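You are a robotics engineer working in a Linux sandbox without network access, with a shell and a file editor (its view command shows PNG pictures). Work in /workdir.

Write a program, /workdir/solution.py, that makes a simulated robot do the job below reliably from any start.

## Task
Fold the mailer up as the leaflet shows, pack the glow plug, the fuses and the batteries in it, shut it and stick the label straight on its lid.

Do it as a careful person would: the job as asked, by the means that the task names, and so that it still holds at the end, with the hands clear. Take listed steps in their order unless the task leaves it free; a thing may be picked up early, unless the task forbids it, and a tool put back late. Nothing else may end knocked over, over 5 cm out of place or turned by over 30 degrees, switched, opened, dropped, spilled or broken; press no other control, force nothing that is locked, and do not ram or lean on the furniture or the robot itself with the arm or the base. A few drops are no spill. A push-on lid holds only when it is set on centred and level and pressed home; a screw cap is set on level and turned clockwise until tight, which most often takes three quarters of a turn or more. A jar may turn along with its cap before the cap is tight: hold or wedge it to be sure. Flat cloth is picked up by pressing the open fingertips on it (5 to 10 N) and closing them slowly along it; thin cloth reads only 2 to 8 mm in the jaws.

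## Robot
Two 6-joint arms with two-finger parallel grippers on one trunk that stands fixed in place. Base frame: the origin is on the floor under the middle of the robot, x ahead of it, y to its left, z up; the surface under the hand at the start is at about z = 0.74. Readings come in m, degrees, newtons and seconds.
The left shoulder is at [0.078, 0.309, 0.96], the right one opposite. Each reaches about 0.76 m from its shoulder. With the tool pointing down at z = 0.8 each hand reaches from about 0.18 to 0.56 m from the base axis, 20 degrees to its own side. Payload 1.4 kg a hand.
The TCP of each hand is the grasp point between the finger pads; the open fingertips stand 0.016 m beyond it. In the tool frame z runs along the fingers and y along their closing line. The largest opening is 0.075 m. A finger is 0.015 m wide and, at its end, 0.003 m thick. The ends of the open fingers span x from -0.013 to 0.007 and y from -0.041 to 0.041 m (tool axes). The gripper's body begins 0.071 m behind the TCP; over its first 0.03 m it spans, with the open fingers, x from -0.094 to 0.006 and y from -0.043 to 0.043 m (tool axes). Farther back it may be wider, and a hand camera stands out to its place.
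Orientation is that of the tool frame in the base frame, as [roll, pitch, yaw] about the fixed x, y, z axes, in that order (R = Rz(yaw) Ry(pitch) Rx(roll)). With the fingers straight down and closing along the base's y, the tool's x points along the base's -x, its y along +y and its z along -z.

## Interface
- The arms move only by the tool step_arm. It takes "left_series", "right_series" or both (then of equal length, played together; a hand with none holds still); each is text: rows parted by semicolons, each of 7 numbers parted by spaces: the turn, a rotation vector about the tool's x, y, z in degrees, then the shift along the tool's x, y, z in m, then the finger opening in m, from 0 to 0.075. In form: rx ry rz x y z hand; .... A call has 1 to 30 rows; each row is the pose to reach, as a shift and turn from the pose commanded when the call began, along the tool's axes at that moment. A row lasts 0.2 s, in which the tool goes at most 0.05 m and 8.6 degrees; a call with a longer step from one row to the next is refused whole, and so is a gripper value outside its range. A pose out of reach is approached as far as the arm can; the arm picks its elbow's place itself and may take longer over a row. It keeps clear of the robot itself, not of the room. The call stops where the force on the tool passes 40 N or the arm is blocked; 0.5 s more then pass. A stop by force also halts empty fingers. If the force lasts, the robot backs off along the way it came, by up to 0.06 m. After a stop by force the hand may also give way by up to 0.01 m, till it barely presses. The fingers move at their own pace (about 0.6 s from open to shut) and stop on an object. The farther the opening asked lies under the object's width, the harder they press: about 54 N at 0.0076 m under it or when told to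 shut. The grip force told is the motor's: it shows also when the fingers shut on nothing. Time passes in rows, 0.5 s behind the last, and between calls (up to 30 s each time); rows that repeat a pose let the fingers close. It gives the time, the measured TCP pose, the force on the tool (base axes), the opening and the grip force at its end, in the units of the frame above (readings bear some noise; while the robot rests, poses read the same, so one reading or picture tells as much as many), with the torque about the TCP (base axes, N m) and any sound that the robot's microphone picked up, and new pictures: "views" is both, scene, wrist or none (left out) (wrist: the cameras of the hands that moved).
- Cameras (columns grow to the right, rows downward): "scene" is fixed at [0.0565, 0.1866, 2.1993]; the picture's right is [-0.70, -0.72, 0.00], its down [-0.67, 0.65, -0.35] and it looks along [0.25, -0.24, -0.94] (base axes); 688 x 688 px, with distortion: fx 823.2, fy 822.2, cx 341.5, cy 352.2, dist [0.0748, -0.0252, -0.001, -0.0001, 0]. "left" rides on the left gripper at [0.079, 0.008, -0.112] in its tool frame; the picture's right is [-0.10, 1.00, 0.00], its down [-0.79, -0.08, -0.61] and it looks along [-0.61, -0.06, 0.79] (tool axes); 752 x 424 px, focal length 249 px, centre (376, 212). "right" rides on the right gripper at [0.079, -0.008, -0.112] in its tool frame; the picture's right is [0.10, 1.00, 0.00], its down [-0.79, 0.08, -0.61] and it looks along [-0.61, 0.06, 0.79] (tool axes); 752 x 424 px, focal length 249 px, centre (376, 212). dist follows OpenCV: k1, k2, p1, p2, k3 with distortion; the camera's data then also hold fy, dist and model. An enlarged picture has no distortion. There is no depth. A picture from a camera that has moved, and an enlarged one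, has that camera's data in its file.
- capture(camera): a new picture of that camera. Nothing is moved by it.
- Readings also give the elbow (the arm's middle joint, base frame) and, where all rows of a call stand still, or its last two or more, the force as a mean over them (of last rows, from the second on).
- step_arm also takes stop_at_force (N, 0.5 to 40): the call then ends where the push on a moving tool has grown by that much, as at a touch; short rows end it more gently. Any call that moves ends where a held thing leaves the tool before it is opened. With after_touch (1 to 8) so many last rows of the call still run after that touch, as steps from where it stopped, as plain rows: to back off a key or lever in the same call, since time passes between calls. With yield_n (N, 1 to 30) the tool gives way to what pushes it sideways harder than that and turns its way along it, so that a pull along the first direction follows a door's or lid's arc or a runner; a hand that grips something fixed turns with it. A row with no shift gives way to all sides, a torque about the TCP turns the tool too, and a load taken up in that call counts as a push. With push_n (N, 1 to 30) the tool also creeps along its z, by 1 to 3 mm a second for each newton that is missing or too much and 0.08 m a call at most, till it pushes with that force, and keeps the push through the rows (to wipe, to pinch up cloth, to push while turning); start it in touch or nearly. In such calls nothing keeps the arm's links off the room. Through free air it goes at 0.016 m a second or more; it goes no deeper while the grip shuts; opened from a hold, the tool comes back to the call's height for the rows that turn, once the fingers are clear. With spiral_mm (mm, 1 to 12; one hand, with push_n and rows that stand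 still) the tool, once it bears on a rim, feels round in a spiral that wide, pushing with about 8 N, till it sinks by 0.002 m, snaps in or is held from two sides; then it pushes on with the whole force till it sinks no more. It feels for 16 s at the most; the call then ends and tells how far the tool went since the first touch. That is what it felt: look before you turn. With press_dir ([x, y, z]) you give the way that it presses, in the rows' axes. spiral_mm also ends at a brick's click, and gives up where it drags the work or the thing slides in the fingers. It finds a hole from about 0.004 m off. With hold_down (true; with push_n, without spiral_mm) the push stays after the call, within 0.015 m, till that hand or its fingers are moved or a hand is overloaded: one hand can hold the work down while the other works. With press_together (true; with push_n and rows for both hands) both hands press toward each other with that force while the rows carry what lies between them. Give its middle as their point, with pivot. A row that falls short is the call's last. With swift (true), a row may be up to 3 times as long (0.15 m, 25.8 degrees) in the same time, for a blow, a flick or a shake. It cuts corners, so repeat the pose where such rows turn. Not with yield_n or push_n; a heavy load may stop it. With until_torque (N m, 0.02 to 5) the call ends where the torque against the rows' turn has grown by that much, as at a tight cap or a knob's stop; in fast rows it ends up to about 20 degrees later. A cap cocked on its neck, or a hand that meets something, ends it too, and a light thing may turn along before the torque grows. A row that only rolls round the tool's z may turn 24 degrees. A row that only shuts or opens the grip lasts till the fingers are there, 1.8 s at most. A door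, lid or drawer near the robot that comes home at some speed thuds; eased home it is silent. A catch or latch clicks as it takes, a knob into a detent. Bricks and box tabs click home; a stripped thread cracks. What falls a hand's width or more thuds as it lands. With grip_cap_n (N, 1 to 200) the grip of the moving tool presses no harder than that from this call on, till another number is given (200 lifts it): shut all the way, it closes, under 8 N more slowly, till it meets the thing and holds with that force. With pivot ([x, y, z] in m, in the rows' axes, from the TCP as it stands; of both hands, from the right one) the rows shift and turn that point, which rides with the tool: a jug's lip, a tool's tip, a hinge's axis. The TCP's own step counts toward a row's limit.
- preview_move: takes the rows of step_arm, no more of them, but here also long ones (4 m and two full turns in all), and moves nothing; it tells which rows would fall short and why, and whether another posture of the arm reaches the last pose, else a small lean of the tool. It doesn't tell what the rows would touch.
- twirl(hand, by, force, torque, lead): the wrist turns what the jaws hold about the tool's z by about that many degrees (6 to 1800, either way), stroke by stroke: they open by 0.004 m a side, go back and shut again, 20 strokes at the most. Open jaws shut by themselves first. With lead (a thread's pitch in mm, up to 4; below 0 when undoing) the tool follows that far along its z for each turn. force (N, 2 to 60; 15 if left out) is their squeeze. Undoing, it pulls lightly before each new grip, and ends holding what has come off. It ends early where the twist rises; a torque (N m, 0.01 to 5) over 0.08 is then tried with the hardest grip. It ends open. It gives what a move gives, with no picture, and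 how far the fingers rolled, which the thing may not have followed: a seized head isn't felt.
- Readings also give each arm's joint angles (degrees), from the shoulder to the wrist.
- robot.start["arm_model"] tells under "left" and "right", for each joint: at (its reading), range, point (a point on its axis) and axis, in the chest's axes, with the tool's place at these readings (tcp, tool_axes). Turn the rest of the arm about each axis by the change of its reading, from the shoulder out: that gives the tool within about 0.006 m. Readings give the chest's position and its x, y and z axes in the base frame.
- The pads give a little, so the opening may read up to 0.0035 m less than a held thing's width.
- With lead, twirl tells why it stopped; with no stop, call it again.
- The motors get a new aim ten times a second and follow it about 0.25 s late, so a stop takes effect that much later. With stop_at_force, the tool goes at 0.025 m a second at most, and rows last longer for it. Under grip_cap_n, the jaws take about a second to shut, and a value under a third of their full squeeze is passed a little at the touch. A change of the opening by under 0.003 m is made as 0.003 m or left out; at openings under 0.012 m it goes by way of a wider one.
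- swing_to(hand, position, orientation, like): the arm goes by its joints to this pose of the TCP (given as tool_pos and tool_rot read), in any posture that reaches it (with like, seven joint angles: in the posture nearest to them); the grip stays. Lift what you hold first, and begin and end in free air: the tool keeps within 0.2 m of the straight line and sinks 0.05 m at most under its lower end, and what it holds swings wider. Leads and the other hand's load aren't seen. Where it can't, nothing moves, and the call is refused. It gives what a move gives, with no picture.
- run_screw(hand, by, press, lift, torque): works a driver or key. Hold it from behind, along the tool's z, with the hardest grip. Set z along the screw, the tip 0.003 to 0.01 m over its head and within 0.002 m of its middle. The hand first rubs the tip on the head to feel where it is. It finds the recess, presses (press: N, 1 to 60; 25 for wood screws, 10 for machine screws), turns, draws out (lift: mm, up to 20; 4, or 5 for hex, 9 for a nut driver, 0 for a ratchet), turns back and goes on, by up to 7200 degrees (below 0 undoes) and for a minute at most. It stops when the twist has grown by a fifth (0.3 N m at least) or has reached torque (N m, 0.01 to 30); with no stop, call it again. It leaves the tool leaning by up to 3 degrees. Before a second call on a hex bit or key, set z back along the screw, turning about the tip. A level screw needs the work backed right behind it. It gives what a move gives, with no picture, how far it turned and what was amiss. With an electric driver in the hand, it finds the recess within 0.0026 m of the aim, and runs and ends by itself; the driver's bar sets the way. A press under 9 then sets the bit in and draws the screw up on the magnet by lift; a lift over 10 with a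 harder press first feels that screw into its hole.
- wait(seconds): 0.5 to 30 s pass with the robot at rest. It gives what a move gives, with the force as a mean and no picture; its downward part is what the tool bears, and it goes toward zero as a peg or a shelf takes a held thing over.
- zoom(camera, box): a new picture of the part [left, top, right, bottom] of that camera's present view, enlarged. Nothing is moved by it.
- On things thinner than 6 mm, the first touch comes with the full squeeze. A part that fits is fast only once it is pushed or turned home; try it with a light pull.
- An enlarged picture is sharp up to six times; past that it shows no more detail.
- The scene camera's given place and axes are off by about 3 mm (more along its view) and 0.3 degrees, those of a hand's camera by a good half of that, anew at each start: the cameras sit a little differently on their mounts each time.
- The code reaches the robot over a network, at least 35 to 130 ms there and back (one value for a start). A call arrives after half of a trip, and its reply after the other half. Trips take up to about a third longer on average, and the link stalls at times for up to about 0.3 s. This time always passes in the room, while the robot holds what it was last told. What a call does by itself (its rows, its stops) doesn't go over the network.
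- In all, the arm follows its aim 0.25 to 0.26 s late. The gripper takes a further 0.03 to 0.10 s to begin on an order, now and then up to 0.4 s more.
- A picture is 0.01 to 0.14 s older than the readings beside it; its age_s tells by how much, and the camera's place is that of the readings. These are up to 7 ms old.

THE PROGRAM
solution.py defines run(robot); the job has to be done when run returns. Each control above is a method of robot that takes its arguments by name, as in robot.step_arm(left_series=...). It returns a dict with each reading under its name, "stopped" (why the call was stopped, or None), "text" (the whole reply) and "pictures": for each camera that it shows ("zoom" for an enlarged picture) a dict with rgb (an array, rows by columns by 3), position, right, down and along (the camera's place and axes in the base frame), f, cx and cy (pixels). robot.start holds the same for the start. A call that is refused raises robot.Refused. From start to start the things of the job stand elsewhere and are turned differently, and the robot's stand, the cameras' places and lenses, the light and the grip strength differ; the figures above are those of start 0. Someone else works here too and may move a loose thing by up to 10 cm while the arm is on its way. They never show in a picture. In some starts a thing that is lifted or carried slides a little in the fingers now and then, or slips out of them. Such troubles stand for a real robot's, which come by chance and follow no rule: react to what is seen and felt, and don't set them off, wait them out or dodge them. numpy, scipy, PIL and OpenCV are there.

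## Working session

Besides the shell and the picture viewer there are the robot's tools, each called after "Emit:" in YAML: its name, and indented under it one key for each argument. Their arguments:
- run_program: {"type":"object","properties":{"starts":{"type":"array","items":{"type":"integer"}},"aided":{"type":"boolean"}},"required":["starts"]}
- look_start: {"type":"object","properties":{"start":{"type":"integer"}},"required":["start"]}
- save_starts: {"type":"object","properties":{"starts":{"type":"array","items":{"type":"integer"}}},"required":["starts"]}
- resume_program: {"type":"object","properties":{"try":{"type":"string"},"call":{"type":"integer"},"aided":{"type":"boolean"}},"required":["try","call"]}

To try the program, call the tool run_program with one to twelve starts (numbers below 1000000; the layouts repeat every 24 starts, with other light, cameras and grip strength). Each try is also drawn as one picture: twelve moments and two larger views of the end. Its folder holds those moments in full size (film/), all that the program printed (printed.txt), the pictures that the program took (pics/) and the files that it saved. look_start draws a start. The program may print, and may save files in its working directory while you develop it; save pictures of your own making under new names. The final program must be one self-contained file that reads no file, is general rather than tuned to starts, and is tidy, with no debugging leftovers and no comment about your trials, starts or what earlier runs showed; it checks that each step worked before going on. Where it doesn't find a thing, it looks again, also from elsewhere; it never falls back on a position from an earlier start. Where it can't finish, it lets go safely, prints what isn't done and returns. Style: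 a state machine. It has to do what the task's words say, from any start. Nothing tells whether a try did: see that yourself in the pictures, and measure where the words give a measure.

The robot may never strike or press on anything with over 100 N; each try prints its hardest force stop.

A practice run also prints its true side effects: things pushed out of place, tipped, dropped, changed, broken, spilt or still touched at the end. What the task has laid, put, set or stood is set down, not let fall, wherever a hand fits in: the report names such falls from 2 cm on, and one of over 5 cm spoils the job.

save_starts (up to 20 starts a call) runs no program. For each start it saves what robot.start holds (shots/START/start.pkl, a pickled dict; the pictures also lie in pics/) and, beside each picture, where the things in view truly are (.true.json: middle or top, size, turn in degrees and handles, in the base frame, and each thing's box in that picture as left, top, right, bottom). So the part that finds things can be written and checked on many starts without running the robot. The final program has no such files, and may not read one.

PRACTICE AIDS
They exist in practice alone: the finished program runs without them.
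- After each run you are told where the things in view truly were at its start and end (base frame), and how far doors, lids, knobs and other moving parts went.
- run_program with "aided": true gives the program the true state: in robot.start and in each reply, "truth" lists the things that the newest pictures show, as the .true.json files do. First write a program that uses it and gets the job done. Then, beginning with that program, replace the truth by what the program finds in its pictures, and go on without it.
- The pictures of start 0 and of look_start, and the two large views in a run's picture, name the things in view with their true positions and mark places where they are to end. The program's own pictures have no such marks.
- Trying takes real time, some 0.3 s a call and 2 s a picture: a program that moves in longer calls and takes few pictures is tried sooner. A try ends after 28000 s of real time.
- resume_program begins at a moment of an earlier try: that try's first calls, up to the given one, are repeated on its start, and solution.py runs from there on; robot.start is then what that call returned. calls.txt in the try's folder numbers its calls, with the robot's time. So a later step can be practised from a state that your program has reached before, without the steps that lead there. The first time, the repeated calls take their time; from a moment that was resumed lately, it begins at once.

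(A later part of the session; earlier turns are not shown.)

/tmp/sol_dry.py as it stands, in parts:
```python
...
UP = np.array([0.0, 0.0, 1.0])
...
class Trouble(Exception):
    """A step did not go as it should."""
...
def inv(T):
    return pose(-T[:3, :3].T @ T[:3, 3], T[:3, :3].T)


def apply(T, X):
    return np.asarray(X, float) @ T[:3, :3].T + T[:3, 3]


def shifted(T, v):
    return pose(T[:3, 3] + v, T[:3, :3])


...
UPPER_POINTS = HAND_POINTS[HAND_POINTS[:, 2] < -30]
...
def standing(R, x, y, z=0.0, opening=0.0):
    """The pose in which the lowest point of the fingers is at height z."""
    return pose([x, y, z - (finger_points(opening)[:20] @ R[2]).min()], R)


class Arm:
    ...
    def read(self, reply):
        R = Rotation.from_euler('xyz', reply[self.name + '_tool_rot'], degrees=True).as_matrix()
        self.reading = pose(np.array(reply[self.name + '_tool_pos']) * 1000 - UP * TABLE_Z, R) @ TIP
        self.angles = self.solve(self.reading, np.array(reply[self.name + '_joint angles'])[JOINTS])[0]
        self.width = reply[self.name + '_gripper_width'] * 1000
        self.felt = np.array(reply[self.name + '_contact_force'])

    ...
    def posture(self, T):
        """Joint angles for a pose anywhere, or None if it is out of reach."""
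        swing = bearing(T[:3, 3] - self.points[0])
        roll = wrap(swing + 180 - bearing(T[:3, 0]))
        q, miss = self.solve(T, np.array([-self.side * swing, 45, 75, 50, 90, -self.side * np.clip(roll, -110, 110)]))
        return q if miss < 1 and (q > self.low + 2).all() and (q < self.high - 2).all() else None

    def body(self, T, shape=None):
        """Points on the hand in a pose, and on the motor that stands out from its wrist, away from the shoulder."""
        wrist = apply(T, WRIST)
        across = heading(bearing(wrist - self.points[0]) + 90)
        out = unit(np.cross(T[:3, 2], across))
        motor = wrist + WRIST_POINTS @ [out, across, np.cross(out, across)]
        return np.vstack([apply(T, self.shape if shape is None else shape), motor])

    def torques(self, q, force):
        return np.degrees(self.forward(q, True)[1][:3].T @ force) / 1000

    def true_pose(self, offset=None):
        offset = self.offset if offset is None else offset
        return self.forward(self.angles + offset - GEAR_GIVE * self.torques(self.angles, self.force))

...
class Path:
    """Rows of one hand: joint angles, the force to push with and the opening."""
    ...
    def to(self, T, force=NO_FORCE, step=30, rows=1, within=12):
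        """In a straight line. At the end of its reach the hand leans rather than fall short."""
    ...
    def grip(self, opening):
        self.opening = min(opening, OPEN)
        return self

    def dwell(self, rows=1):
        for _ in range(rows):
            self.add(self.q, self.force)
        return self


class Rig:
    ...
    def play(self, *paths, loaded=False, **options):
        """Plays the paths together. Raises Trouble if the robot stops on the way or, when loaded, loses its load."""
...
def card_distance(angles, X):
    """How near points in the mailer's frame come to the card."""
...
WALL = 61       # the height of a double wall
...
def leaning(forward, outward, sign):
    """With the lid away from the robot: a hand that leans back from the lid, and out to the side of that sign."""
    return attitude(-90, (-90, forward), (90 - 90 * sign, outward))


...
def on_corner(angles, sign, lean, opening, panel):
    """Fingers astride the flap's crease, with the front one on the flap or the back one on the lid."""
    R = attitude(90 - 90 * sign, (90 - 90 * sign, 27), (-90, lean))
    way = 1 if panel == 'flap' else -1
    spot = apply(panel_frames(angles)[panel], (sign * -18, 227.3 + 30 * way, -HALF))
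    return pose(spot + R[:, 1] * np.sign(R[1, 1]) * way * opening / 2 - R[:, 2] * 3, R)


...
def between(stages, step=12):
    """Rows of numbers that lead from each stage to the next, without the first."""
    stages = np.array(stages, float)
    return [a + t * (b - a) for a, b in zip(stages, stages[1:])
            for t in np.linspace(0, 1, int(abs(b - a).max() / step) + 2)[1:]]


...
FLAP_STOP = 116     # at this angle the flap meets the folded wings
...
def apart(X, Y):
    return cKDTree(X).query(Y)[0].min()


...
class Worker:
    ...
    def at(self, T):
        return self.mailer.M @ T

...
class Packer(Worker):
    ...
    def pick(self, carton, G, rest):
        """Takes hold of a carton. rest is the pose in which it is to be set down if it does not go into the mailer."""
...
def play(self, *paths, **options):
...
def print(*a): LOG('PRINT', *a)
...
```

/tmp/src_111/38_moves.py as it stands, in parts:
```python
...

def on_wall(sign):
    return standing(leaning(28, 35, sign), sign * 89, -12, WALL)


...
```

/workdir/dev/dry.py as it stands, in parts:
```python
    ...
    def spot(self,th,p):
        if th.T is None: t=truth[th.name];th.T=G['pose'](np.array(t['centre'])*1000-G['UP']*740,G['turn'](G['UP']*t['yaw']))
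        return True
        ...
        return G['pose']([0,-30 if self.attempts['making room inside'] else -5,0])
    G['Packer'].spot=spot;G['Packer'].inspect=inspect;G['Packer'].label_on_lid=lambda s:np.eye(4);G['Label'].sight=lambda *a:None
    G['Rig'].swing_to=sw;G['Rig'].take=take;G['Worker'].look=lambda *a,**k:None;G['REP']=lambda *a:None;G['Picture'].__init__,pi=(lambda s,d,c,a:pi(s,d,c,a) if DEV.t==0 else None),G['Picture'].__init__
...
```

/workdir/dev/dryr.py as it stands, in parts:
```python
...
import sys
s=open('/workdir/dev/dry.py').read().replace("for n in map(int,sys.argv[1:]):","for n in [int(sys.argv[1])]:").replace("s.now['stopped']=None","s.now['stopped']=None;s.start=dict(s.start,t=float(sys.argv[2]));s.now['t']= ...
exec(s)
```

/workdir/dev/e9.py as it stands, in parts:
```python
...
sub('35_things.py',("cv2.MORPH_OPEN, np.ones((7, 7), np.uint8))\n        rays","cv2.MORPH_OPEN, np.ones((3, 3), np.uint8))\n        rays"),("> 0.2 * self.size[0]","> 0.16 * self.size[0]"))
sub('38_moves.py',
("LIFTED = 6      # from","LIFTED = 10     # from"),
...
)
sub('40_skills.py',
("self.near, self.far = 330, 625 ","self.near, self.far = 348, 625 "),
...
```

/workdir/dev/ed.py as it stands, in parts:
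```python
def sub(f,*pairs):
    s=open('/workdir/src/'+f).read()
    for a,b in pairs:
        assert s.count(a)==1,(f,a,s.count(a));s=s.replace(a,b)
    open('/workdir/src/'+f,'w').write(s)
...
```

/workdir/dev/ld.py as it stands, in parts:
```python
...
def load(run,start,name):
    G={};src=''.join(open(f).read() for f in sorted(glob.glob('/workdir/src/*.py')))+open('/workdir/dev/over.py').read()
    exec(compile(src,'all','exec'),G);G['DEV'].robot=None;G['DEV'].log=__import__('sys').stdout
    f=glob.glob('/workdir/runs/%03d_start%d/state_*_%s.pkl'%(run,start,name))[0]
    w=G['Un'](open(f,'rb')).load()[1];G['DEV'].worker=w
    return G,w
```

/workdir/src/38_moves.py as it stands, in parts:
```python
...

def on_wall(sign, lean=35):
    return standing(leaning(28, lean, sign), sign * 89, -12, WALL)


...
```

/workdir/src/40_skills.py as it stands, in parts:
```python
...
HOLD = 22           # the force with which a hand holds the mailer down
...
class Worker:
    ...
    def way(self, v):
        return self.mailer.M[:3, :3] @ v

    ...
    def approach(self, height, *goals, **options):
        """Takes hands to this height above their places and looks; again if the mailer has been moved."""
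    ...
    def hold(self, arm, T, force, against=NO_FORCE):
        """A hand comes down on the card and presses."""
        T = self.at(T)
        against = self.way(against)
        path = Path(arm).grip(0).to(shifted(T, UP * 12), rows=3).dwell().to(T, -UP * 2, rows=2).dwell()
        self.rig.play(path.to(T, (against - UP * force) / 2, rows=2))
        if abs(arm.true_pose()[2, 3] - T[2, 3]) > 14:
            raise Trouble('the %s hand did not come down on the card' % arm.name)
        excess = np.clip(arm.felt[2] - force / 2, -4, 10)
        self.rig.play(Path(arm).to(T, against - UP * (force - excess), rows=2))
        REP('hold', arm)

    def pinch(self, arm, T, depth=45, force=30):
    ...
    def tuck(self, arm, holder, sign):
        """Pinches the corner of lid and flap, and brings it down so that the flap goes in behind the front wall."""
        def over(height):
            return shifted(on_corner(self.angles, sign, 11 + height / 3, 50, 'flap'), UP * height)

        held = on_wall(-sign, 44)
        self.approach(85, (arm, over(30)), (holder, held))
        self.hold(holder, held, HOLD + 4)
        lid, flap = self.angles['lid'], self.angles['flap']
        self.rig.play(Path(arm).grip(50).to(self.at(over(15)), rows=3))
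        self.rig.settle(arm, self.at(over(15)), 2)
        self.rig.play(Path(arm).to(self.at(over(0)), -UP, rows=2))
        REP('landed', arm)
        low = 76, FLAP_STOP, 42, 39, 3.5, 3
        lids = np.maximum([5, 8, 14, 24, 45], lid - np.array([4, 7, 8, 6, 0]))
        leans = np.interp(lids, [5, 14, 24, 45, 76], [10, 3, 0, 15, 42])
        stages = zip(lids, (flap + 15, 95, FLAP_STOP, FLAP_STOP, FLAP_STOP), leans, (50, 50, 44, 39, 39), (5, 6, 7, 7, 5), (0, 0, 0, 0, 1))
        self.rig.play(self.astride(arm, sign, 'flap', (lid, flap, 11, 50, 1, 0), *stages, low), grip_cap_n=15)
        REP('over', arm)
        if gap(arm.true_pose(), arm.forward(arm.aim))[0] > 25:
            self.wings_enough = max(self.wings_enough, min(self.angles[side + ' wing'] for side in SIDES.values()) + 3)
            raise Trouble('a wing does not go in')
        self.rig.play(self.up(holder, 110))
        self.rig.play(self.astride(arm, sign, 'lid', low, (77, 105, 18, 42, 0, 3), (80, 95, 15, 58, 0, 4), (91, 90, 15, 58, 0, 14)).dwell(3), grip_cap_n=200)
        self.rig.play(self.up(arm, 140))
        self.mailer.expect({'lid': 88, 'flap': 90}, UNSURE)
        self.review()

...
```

```bash
cd /workdir; head -24 runs/124_start121/log.txt | cut -c1-200; for f in runs/110_start*/ runs/112*_start*/; do awk -v f=$f '/-- fold_flap/{s=1} s&&/ (hold [lr]|over [lr]) /{print f, $0} /-- shut_lid/{exit}' $f/log.txt | cut -c1-110; done | tail -40; head -30 runs/124_start121/calls.txt | cut -c1-150 | tail -3; grep -n "^ *90[0-9]\|^ *91[0-9]" runs/124_start121/calls.txt | cut -c1-260
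```

```text
1317.0 resumed (121, 13129) take_stock901
1321.3   see87 lr ok 438/36 d0,0,0 Rto=88(83)
1325.6 hold l [-122.1  -63.3    3.4] aim [-89.  -12.   65.1] F [0.3 1.7 9.5] | fr=90 ba=89 fl=54 Rto=83 Rwi=98 LF=90 Lou=90 Lto=87 Lin=92 Lwi=100 @431,1,-90 t0
1328.9 landed r [-16.   58.3 195.6] aim [-16.6  55.3 196.5] F [ 2.9 -5.  -1.4] w 50.2 | fr=90 ba=90 fl=56 Rto=83 Rwi=98 LF=90 Lou=90 Lto=87 Lin=92 Lwi=100 @431,1,-90 t0
1328.9    !card -1 row 8 r:flap 18
1333.3 STOPPED stopped in row 12 (right hand): the held thing left the tool; the commanded pose is now the measured one
1335.2 over r [-13.6 -26.   75.2] aim [-16.6 -31.5  68.6] F [ 0.3 -1.4  5.9] w 37.4 | fr=91 li=72 fl=102 Rto=83 Rwi=98 LF=90 Lou=90 Lto=87 Lin=92 Lwi=100 @448,-1,-91 t0
1347.6 RESYNC left 0.0 [14.4  1.3 11.1]
1350.6 RESYNC right 1.0 [-1.1 -0.4  1.1]
1352.5   see88 lr ok 631/20 d5,-3,1 li=93() Rto=88(83) Rin=92(96)
1352.5 -- shut_lid | li=93 fl=90(88) @431,-4,-89 @434,-3,-88 t0 c925
1352.5 label plan (np.float64(23.845802554177922), (0, 20, 45))
1368.0   spot label right (array([ 398.4, -225.5,   79.6]), -120)
1370.7   spot label right (array([ 398.4, -225.3,   78.4]), -120)
1375.5 ('astride', array([  0.5, -18.8,  -2.5]), 53.6, (array([ 406., -225.,  815.]), -120.0, 0))
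1378.9 ('taken', array([  1.8, -25.4,   3.7]), 14.200000000000001, (array([ 406., -225.,  820.]), -120.0, 7))
1380.6 ('shut', array([  1.2, -22.7,   7.5]), 0.4, (array([ 409., -226.,  825.]), -121.0, 0))
1384.4 peeled 0.4 ('peeled', array([ -2.7, -70.2, 103.1]), 0.4, (array([ 361., -193.,  897.]), -120.0, 50))
1385.5 -- peel_label | @431,-4,-89 @434,-3,-88 t0 c946
1392.5   see89 lr ok 362/28 d-3,0,0 fl=109(88) Rto=88(83)
1407.3 laid r [  0.5 -22.9  66.3] aim [  0.4 -22.8  66.2] F [1.  0.7 2. ] | fr=89 ba=91 li=92 fl=88 RF=90 Rto=83 Rin=96 Rwi=98 LF=90 Lto=87 Lwi=100 @433,-4,-88 t0
1412.4 hold l [-7.9 33.2 63.8] aim [-8.  36.  65.1] F [-0.8  0.3  5.9] | fr=89 ba=91 li=92 fl=88 RF=90 Rto=83 Rwi=98 Lou=90 Lto=87 Lin=92 Lwi=100 @433,-4,-88 t0
1415.3 -- lay_label | fl=109(88) @427,-4,-89 @432,-4,-88 t0 c969
1423.1   see90 lr ok 353/29 d-5,-1,1 fl=109(88) Rto=88(83) Rin=92(96)
runs/110_start109/ 1427.6 over r [ 15.9 -25.9  73.3] aim [ 15.6 -30.9  68. ] F [ 1.  -1.5  6.3] w 38.4 | fr=90
runs/110_start110/ 1146.7 over r [ 17.1 -28.7  72.2] aim [ 15.6 -30.9  68. ] F [ 1.  -1.6  6.7] w 38.2 | fr=90
runs/110_start111/ 1436.4 over r [ 16.2 -23.6  79.8] aim [ 15.6 -30.9  68. ] F [-1.2 -0.3  4.1] w 38.5 | fr=90
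runs/110_start112/ 1079.9 over r [ 18.2 -30.1  71.9] aim [ 15.6 -30.9  68. ] F [-0.5 -1.9  6. ] w 37.9 | fr=90
runs/110_start115/ 1295.4 over r [ 18.3 -28.2  71.6] aim [ 15.6 -30.9  68. ] F [ 1.6 -0.9  5.4] w 38.5 | fr=90
runs/110_start117/ 1075.3 over r [ 17.5 -25.6  73.2] aim [ 15.6 -30.9  68. ] F [ 0.8 -1.3  6.3] w 40.0 | fr=90
runs/110_start118/ 1212.4 over r [ 18.6 -29.8  71.9] aim [ 15.6 -30.9  68. ] F [ 1.3 -2.6  6.6] w 38.0 | fr=91
runs/112_start119/ 1196.6 over r [ 15.4 -27.1  72.2] aim [ 15.6 -30.9  68. ] F [ 1.2 -0.8  5.3] w 38.4 | fr=90
runs/112_start120/ 1207.0 over r [ 17.8 -28.6  70.5] aim [ 15.6 -30.9  68. ] F [ 0.3 -0.9  6.2] w 38.2 | fr=90
runs/112_start121/ 1331.2 over r [ 23.3 -36.   60.7] aim [ 15.6 -30.9  68. ] F [ 0.8 -0.3  4.6] w 37.4 | fr=91
runs/112_start123/ 1255.2 over r [ 16.1 -24.9  74.2] aim [ 15.6 -30.9  68. ] F [ 2.1 -3.4  7.1] w 38.6 | fr=90
runs/112_start124/ 1135.0 over r [ 15.4 -22.9  76.9] aim [ 15.6 -30.9  68. ] F [-0.9 -1.8  8.6] w 38.6 | fr=90
runs/112_start125/ 1134.7 over r [ 16.4 -24.   74. ] aim [ 15.6 -30.9  68. ] F [ 0.4 -1.2  6.8] w 38.8 | fr=90
runs/112_start127/ 1396.0 over r [ 16.1 -25.1  76. ] aim [ 15.6 -30.9  68. ] F [ 0.9 -2.5  7.1] w 38.6 | fr=90
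runs/112_start128/ 1185.8 over r [ 16.9 -24.8  73.6] aim [ 15.6 -30.9  68. ] F [ 0.9 -1.9  7.8] w 38.2 | fr=89
28 35.2 s step_arm
29 36.3 s wait
30 37.4 s wait
900:900 1313.1 s capture
901:901 1317.0 s zoom
902:902 1320.2 s step_arm
903:903 1321.3 s wait
904:904 1321.4 s capture
905:905 1321.5 s capture
906:906 1324.5 s step_arm
907:907 1325.6 s step_arm
908:908 1326.8 s step_arm
909:909 1327.9 s wait
910:910 1328.9 s step_arm
911:911 1333.3 s step_arm
912:912 1335.2 s step_arm
913:913 1337.2 s step_arm
914:914 1340.6 s step_arm
915:915 1342.7 s step_arm
916:916 1346.5 s step_arm
917:917 1347.6 s wait
918:918 1348.5 s swing_to
919:919 1349.6 s wait
```

```bash
cd /workdir; grep -H " hold l .* aim \[-89" runs/11[3-9]*/log.txt runs/12*/log.txt | cut -c1-140; sed -n 1,200p src/10_arm.py
```

```text
runs/116_start121/log.txt:1356.4 hold l [-87.5 -17.1  58. ] aim [-89.  -12.   65.1] F [-2.9  0.4 25.7] | fr=91 ba=91 li=50 fl=51 Rto=83 Rin=
runs/124_start121/log.txt:1325.6 hold l [-122.1  -63.3    3.4] aim [-89.  -12.   65.1] F [0.3 1.7 9.5] | fr=90 ba=89 fl=54 Rto=83 Rwi=98 LF=

# ---------------------------------------------------------------- arms

JOINTS = [0, 1, 3, 4, 5, 6]
TIP = pose([1, 0, 16])                                            # the fingertips, seen from the TCP
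SERVO_GIVE = np.degrees(1 / np.array([80, 80, 80, 13, 13, 10.0]))   # degrees per N m
GEAR_GIVE = np.array([0.08, 0.065, 0.065, 0.2, 0.2, 0.2])         # the part that the readings miss
FRICTION = np.array([0.45, 1.1, 0.85, 0.65, 0.65, 0.65])          # how far a joint trails its command
SAG = np.array([0, -0.14, -0.03, 0, 0, 0])
NO_FORCE = np.zeros(3)
OPEN = 75


def finger_points(opening=0.0):
    """Points on the two fingers, in the hand's frame."""
    points = []
    for z in np.arange(0, -72, -1.5):
        back = np.interp(z, [-71, -51, 0], [-96, -56, -6])
        thick = np.interp(z, [-76, -26, -16, 0], [25, 8, 6, 3])
        points += [(x, s * (opening / 2 + t), z) for x in np.linspace(back, 6, 5) for t in (0, thick) for s in (1, -1)]
    return np.array(points)


def hand_parts(opening):
    """Points on each of the convex parts that the gripper is made of."""
    fingers = [finger_points(opening)[side::2] for side in (0, 1)]
    return [BODY_POINTS * [1, 0.8, 1]] + [part for finger in fingers for part in (finger[:160], finger[150:])]


SHUT_FINGERS = finger_points()
BODY_POINTS = np.array([(x, y, z) for x in np.linspace(-95, 5, 8) for y in np.linspace(-46, 46, 7) for z in (-87, -106)])
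HAND_POINTS = np.vstack([
    SHUT_FINGERS[::7], BODY_POINTS,
    [(30 * cos(a) - 45, 30 * sin(a), -z) for a in range(0, 360, 45) for z in range(120, 241, 20)],         # motor
    [(x, y, z) for x in range(0, 101, 20) for y in (-22, 0, 22) for z in (-124, -150)]])                   # camera
UPPER_POINTS = HAND_POINTS[HAND_POINTS[:, 2] < -30]
WRIST = np.array([-45, 0, -185])
WRIST_POINTS = np.array([(x, 32 * cos(a), 32 * sin(a)) for a in range(0, 360, 30) for x in (40, 56, 72, 88)])


def standing(R, x, y, z=0.0, opening=0.0):
    """The pose in which the lowest point of the fingers is at height z."""
    return pose([x, y, z - (finger_points(opening)[:20] @ R[2]).min()], R)


class Arm:
    """Kinematics of one arm, what it was last told, and where it truly is."""

    def __init__(self, name, start):
        model = start['arm_model'][name]
        chest = np.array(start['chest position']) * 1000 - UP * TABLE_Z
        self.name = name
        self.side = 1 if name == 'left' else -1
        self.zero = np.array(model['at'])[JOINTS]
        self.low, self.high = np.array(model['range'])[JOINTS].T
        self.low[2] = max(self.low[2], 34)      # an arm that is nearly stretched does not keep its pose
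        self.points = np.array(model['point'])[JOINTS] * 1000 + chest
        self.axes = np.array([unit(a) for a in np.array(model['axis'])[JOINTS]])
        self.end = pose(np.array(model['tcp']) * 1000 + chest, rigid(model['tool_axes'])) @ TIP
        self.offset = np.zeros(6)       # true joint angles less their readings
        self.trim = np.zeros(6)         # added to the command to take out what is left of the friction
        self.sense = np.zeros(6)        # the way each joint last moved
        self.force = NO_FORCE
        self.shape = HAND_POINTS        # with those of what it carries
        self.read(start)
        self.opening = min(self.width, OPEN)
        self.resign()

    def read(self, reply):
        R = Rotation.from_euler('xyz', reply[self.name + '_tool_rot'], degrees=True).as_matrix()
        self.reading = pose(np.array(reply[self.name + '_tool_pos']) * 1000 - UP * TABLE_Z, R) @ TIP
        self.angles = self.solve(self.reading, np.array(reply[self.name + '_joint angles'])[JOINTS])[0]
        self.width = reply[self.name + '_gripper_width'] * 1000
        self.felt = np.array(reply[self.name + '_contact_force'])

    def resign(self):
        """After a stop of either arm, the robot holds the pose that it reads."""
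        self.command, self.force, self.trim = self.reading, NO_FORCE, np.zeros(6)
        self.slack = 0.0        # by how much the command is in doubt, after a stop or rows that fell short
        self.aim = self.angles + self.offset

    def forward(self, q, jacobian=False):
        T, points, axes = np.eye(4), [], []
        for point, axis, angle in zip(self.points, self.axes, q - self.zero):
            points.append(apply(T, point))
            axes.append(T[:3, :3] @ axis)
            R = turn(axis * angle)
            T = T @ pose(point - R @ point, R)
        T = T @ self.end
        if not jacobian:
            return T
        return T, np.vstack([np.radians(np.cross(axes, T[:3, 3] - points).T), np.transpose(axes)])

    def solve(self, T, q, lever=3.0):
        """Joint angles for a pose, from a guess, and by how much they miss it. A degree counts as lever millimetres."""
        def step_with(J):
            return J.T @ np.linalg.solve(J @ J.T + 0.03 * np.eye(6), error)

        weight = np.repeat([1, lever], 3)
        for _ in range(40):
            F, J = self.forward(q, True)
            error = np.r_[T[:3, 3] - F[:3, 3], turn_of(T[:3, :3] @ F[:3, :3].T)] * weight
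            if np.abs(error).max() < 0.02:
                break
            step = step_with(J * weight[:, None])
            stuck = np.where(step < 0, q <= self.low, q >= self.high)
            if stuck.any():
                step = step_with(J * np.outer(weight, ~stuck))
            last, q = q, np.clip(q + step * min(1, 25 / (np.abs(step).max() + 1e-9)), self.low, self.high)
            if np.abs(q - last).max() < 0.01:
                break
        return q, np.linalg.norm(error)

    def posture(self, T):
        """Joint angles for a pose anywhere, or None if it is out of reach."""
        swing = bearing(T[:3, 3] - self.points[0])
        roll = wrap(swing + 180 - bearing(T[:3, 0]))
        q, miss = self.solve(T, np.array([-self.side * swing, 45, 75, 50, 90, -self.side * np.clip(roll, -110, 110)]))
        return q if miss < 1 and (q > self.low + 2).all() and (q < self.high - 2).all() else None

    def body(self, T, shape=None):
        """Points on the hand in a pose, and on the motor that stands out from its wrist, away from the shoulder."""
        wrist = apply(T, WRIST)
        across = heading(bearing(wrist - self.points[0]) + 90)
        out = unit(np.cross(T[:3, 2], across))
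        motor = wrist + WRIST_POINTS @ [out, across, np.cross(out, across)]
        return np.vstack([apply(T, self.shape if shape is None else shape), motor])

    def torques(self, q, force):
        return np.degrees(self.forward(q, True)[1][:3].T @ force) / 1000

    def true_pose(self, offset=None):
        offset = self.offset if offset is None else offset
        return self.forward(self.angles + offset - GEAR_GIVE * self.torques(self.angles, self.force))

    def order(self, q, force):
        """The pose to command so that the joints come to q while the fingertips push with this force."""
        self.sense = np.clip(self.sense + (q - self.aim) / 0.05, -1, 1)
        self.trim = self.trim * np.exp(-np.abs(q - self.aim).max() / 20)
        self.aim, self.force = q, force
        lead = FRICTION * self.sense + SAG + self.trim + (SERVO_GIVE + GEAR_GIVE) * self.torques(q, force)
        return self.forward(np.clip(q - self.offset + lead, self.low, self.high))


class Path:
    """Rows of one hand: joint angles, the force to push with and the opening."""

    def __init__(self, arm):
        self.arm, self.rows = arm, []
        self.q, self.force, self.opening = arm.aim, arm.force, arm.opening

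    @property
    def pose(self):
        return self.arm.forward(self.q)

    def add(self, q, force):
        self.q, self.force = q, force
        self.rows.append((q, force, self.opening))

    def to(self, T, force=NO_FORCE, step=30, rows=1, within=12):
        """In a straight line. At the end of its reach the hand leans rather than fall short."""
        A, before = self.pose, self.force
        distance, angle = gap(A, T)
        n = int(max(rows, np.ceil(distance / step), np.ceil(angle / 7)))
        for t in np.arange(1, n + 1) / n:
            q, miss = self.arm.solve(blend(A, T, t), self.q, 0.8)
            if miss > within:
                raise OutOfReach(self.arm)
            self.add(q, before + (force - before) * t)
        return self

    def by(self, v, **options):
        return self.to(shifted(self.pose, v), **options)

    def swing(self, T):
        """By the joints, through free air."""
        start, goal = self.q, self.arm.posture(T)
        if goal is None:
            raise OutOfReach(self.arm)
        distance, angle = gap(self.pose, T)
        n = int(max(1, np.ceil(distance / 38), np.ceil(angle / 7), np.ceil(np.abs(goal - start).max() / 9)))
        for t in np.arange(1, n + 1) / n:
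            self.add(start + (goal - start) * t, NO_FORCE)
        return self

    def grip(self, opening):
        self.opening = min(opening, OPEN)
        return self

    def dwell(self, rows=1):
        for _ in range(rows):
            self.add(self.q, self.force)
        return self


class Rig:
    """The robot: plays paths and takes pictures."""

    def __init__(self, robot):
        self.robot = robot
```

```bash
cd /workdir; pkill -f dev/dry; pkill xargs; cat dev/ld.py; ls runs/112_start121/ | grep state | tail -8; cat > dev/t47.py <<'E'
import sys,builtins; sys.path.insert(0,'dev')
from ld import *
G,w=load(112,121,'take_stock901'); globals().update(G); print=builtins.print
ang=dict(w.angles)
lid,flap=ang['lid'],ang['flap']; sign=1
low = 76, FLAP_STOP, 42, 39, 3.5, 3
lids = np.maximum([5, 8, 14, 24, 45], lid - np.array([4, 7, 8, 6, 0]))
leans = np.interp(lids, [5, 14, 24, 45, 76], [10, 3, 0, 15, 42])
stages = [(lid, flap, 11, 50, 1, 0)]+list(zip(lids, (flap + 15, 95, FLAP_STOP, FLAP_STOP, FLAP_STOP), leans, (50, 50, 44, 39, 39), (5, 6, 7, 7, 5), (0, 0, 0, 0, 1)))+[low]
for fw,ln,y in ((28,44,-12),(28,35,-12),(28,25,-12),(10,35,-12),(0,35,0),(0,35,20),(10,30,0),(15,35,0)):
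    H=w.at(standing(leaning(fw,ln,-1),-89,y,WALL)); X=w.left.body(H); r=[];c=[]
    for l,f,le,op,_,_ in between(stages):
        a={**ang,'lid':l,'flap':f}
        T=w.at(on_corner(a,sign,le,op,'flap')); r.append(apart(X,w.right.body(T)))
        c.append(card_distance(a,apply(inv(w.mailer.M),w.left.body(H,UPPER_POINTS))))
    q=w.left.posture(H)
    print(fw,ln,y,'hands',round(min(r)),np.argmin(r),len(r),'card',round(min(c)),q.round(), w.left.torques(q,-UP*20).round(2))
E
python3 dev/t47.py
```

```text
# load(run,start,name) -> G, worker
import glob,io,pickle,numpy as np,os
def load(run,start,name):
    G={};src=''.join(open(f).read() for f in sorted(glob.glob('/workdir/src/*.py')))+open('/workdir/dev/over.py').read()
    exec(compile(src,'all','exec'),G);G['DEV'].robot=None;G['DEV'].log=__import__('sys').stdout
    f=glob.glob('/workdir/runs/%03d_start%d/state_*_%s.pkl'%(run,start,name))[0]
    w=G['Un'](open(f,'rb')).load()[1];G['DEV'].worker=w
    return G,w
state_121_7507_take_stock509.pkl
state_121_7848_take_stock531.pkl
state_121_8081_take_stock548.pkl
state_121_8832_take_stock593.pkl
state_121_903_take_stock76.pkl
state_121_9162_take_stock614.pkl
state_121_93_lay_plan9.pkl
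state_121_9739_take_stock654.pkl
28 44 -12 hands 50 12 13 card 21 [ 15.  25. 136. -25.  62.  38.] [ 0.   7.5  5.4  2.6  1.6 -0.6]
28 35 -12 hands 39 12 13 card 15 [ 19.  22. 132. -14.  71.  35.] [ 0.   7.7  5.7  2.5  1.3 -0.5]
28 25 -12 hands 25 11 13 card 9 [ 24.  21. 128.  -4.  81.  33.] [ 0.   7.8  5.9  2.3  0.8 -0.4]
10 35 -12 hands 52 11 13 card 18 [ 16.  32. 111.  15.  60.  25.] [ 0.   7.6  4.8  0.9  2.  -0.5]
0 35 0 hands 64 9 13 card 17 [15. 42. 93. 35. 56. 18.] [ 0.   7.8  4.2 -0.1  2.2 -0.5]
0 35 20 hands 68 8 13 card 17 [14. 46. 86. 39. 56. 17.] [ 0.   8.1  4.3 -0.1  2.2 -0.5]
10 30 0 hands 48 10 13 card 12 [ 17.  33. 106.  21.  65.  24.] [ 0.   7.8  5.   0.8  1.8 -0.5]
15 35 0 hands 53 10 13 card 18 [ 16.  30. 114.   9.  63.  27.] [ 0.   7.8  5.2  1.3  1.8 -0.5]
```

```bash
cd /workdir; cat > /tmp/e.py <<'E'
import sys; sys.path.insert(0,'dev')
from ed import *
sub('40_skills.py',
('''        """A hand comes down on the card and presses."""
        T = self.at(T)
        against = self.way(against)
        path = Path(arm).grip(0).to(shifted(T, UP * 12), rows=3).dwell().to(T, -UP * 2, rows=2).dwell()
        self.rig.play(path.to(T, (against - UP * force) / 2, rows=2))
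        if abs(arm.true_pose()[2, 3] - T[2, 3]) > 14:
            raise Trouble('the %s hand did not come down on the card' % arm.name)
        excess = np.clip(arm.felt[2] - force / 2, -4, 10)
        self.rig.play(Path(arm).to(T, against - UP * (force - excess), rows=2))
''','''        """A hand comes down on the card and presses."""
        def bear(path, load):
            self.rig.play(path.to(T, load, rows=2))
            if abs(arm.true_pose()[2, 3] - T[2, 3]) > 14:
                raise Trouble('the %s hand does not rest on the card' % arm.name)

        T, against = self.at(T), self.way(against)
        bear(Path(arm).grip(0).to(shifted(T, UP * 12), rows=3).dwell().to(T, -UP * 2, rows=2).dwell(), (against - UP * force) / 2)
        excess = np.clip(arm.felt[2] - force / 2, -4, 10)
        bear(Path(arm), against - UP * (force - excess))
'''),
('''        held = on_wall(-sign, 44)
        self.approach(85, (arm, over(30)), (holder, held))
        self.hold(holder, held, HOLD + 4)
''','''        self.approach(85, (arm, over(30)), (holder, on_wall(-sign)))
        self.hold(holder, on_wall(-sign), 20)
'''))
sub('38_moves.py',('''def on_wall(sign, lean=35):
    return standing(leaning(28, lean, sign), sign * 89, -12, WALL)''','''def on_wall(sign):
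    return standing(leaning(28, 35, sign), sign * 89, -12, WALL)'''))
E
python3 /tmp/e.py; grep -h " hold [lr] " runs/110*/log.txt runs/112*/log.txt | python3 -c "
import sys,re
d=[]
for l in sys.stdin:
    m=re.findall(r'\[([^\]]*)\]',l); a=[list(map(float,x.split())) for x in m[:2]]
    d.append(a[0][2]-a[1][2])
d.sort(); print(len(d),[round(x,1) for x in d[:8]],[round(x,1) for x in d[-8:]])"
sed -i 's/^        if th.T is None: t=truth/        if th.T is None and getattr(th,"dryT",None) is not None: th.T=th.dryT\n        if th.T is None: t=truth/' dev/dry.py
python3 - <<'E'
s=open('/workdir/dev/dry.py').read()
s=s.replace("    G['Packer'].spot=spot;","""    def pick(self,c,Gr,rest,pk=G['Packer'].pick): c.dryT=rest;pk(self,c,Gr,rest)
    G['Packer'].pick=pick
    G['Packer'].spot=spot;""")
open('/workdir/dev/dry.py','w').write(s)
E
python3 dev/mk.py x9.py; cp -r src /tmp/src_125; cat dev/tr.sh dev/ov.sh
```

```text
248 [-5.7, -5.3, -4.4, -4.3, -3.5, -3.4, -3.4, -3.1] [2.0, 2.0, 2.0, 2.1, 2.2, 2.4, 2.5, 2.8]
#!/bin/bash
# troubles only: dev/tr.sh RUN
for d in runs/$(printf %03d $1)_start*; do echo "== ${d##*start}"; grep -E "TROUBLE|PRINT Stopped|TRACE" $d/log.txt | cut -c1-150 | awk '{k=$3 $4 $5 $6 $7; c[k]++; if (c[k]<=2) print "  ",$0}'; done
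#!/bin/bash
# state overview: dev/ov.sh RUN START...
r=$1; shift
for s in "$@"; do echo; echo "== $s"; grep -E "TROUBLE|PRINT Stopped|^ *[0-9.]+ -- " runs/$(printf %03d $r)_start$s/log.txt | awk '{ if ($2=="--") { if ($3!=last) {if (n>1) printf "x%d", n; printf " %d:%s", $1, $3; n=1} else n++; last=$3 } else {if (n>1) printf "x%d", n; n=0; last=""; print "\n   ", substr($0,1,170)} } END {if (n>1) printf "x%d", n}'; done; echo
```

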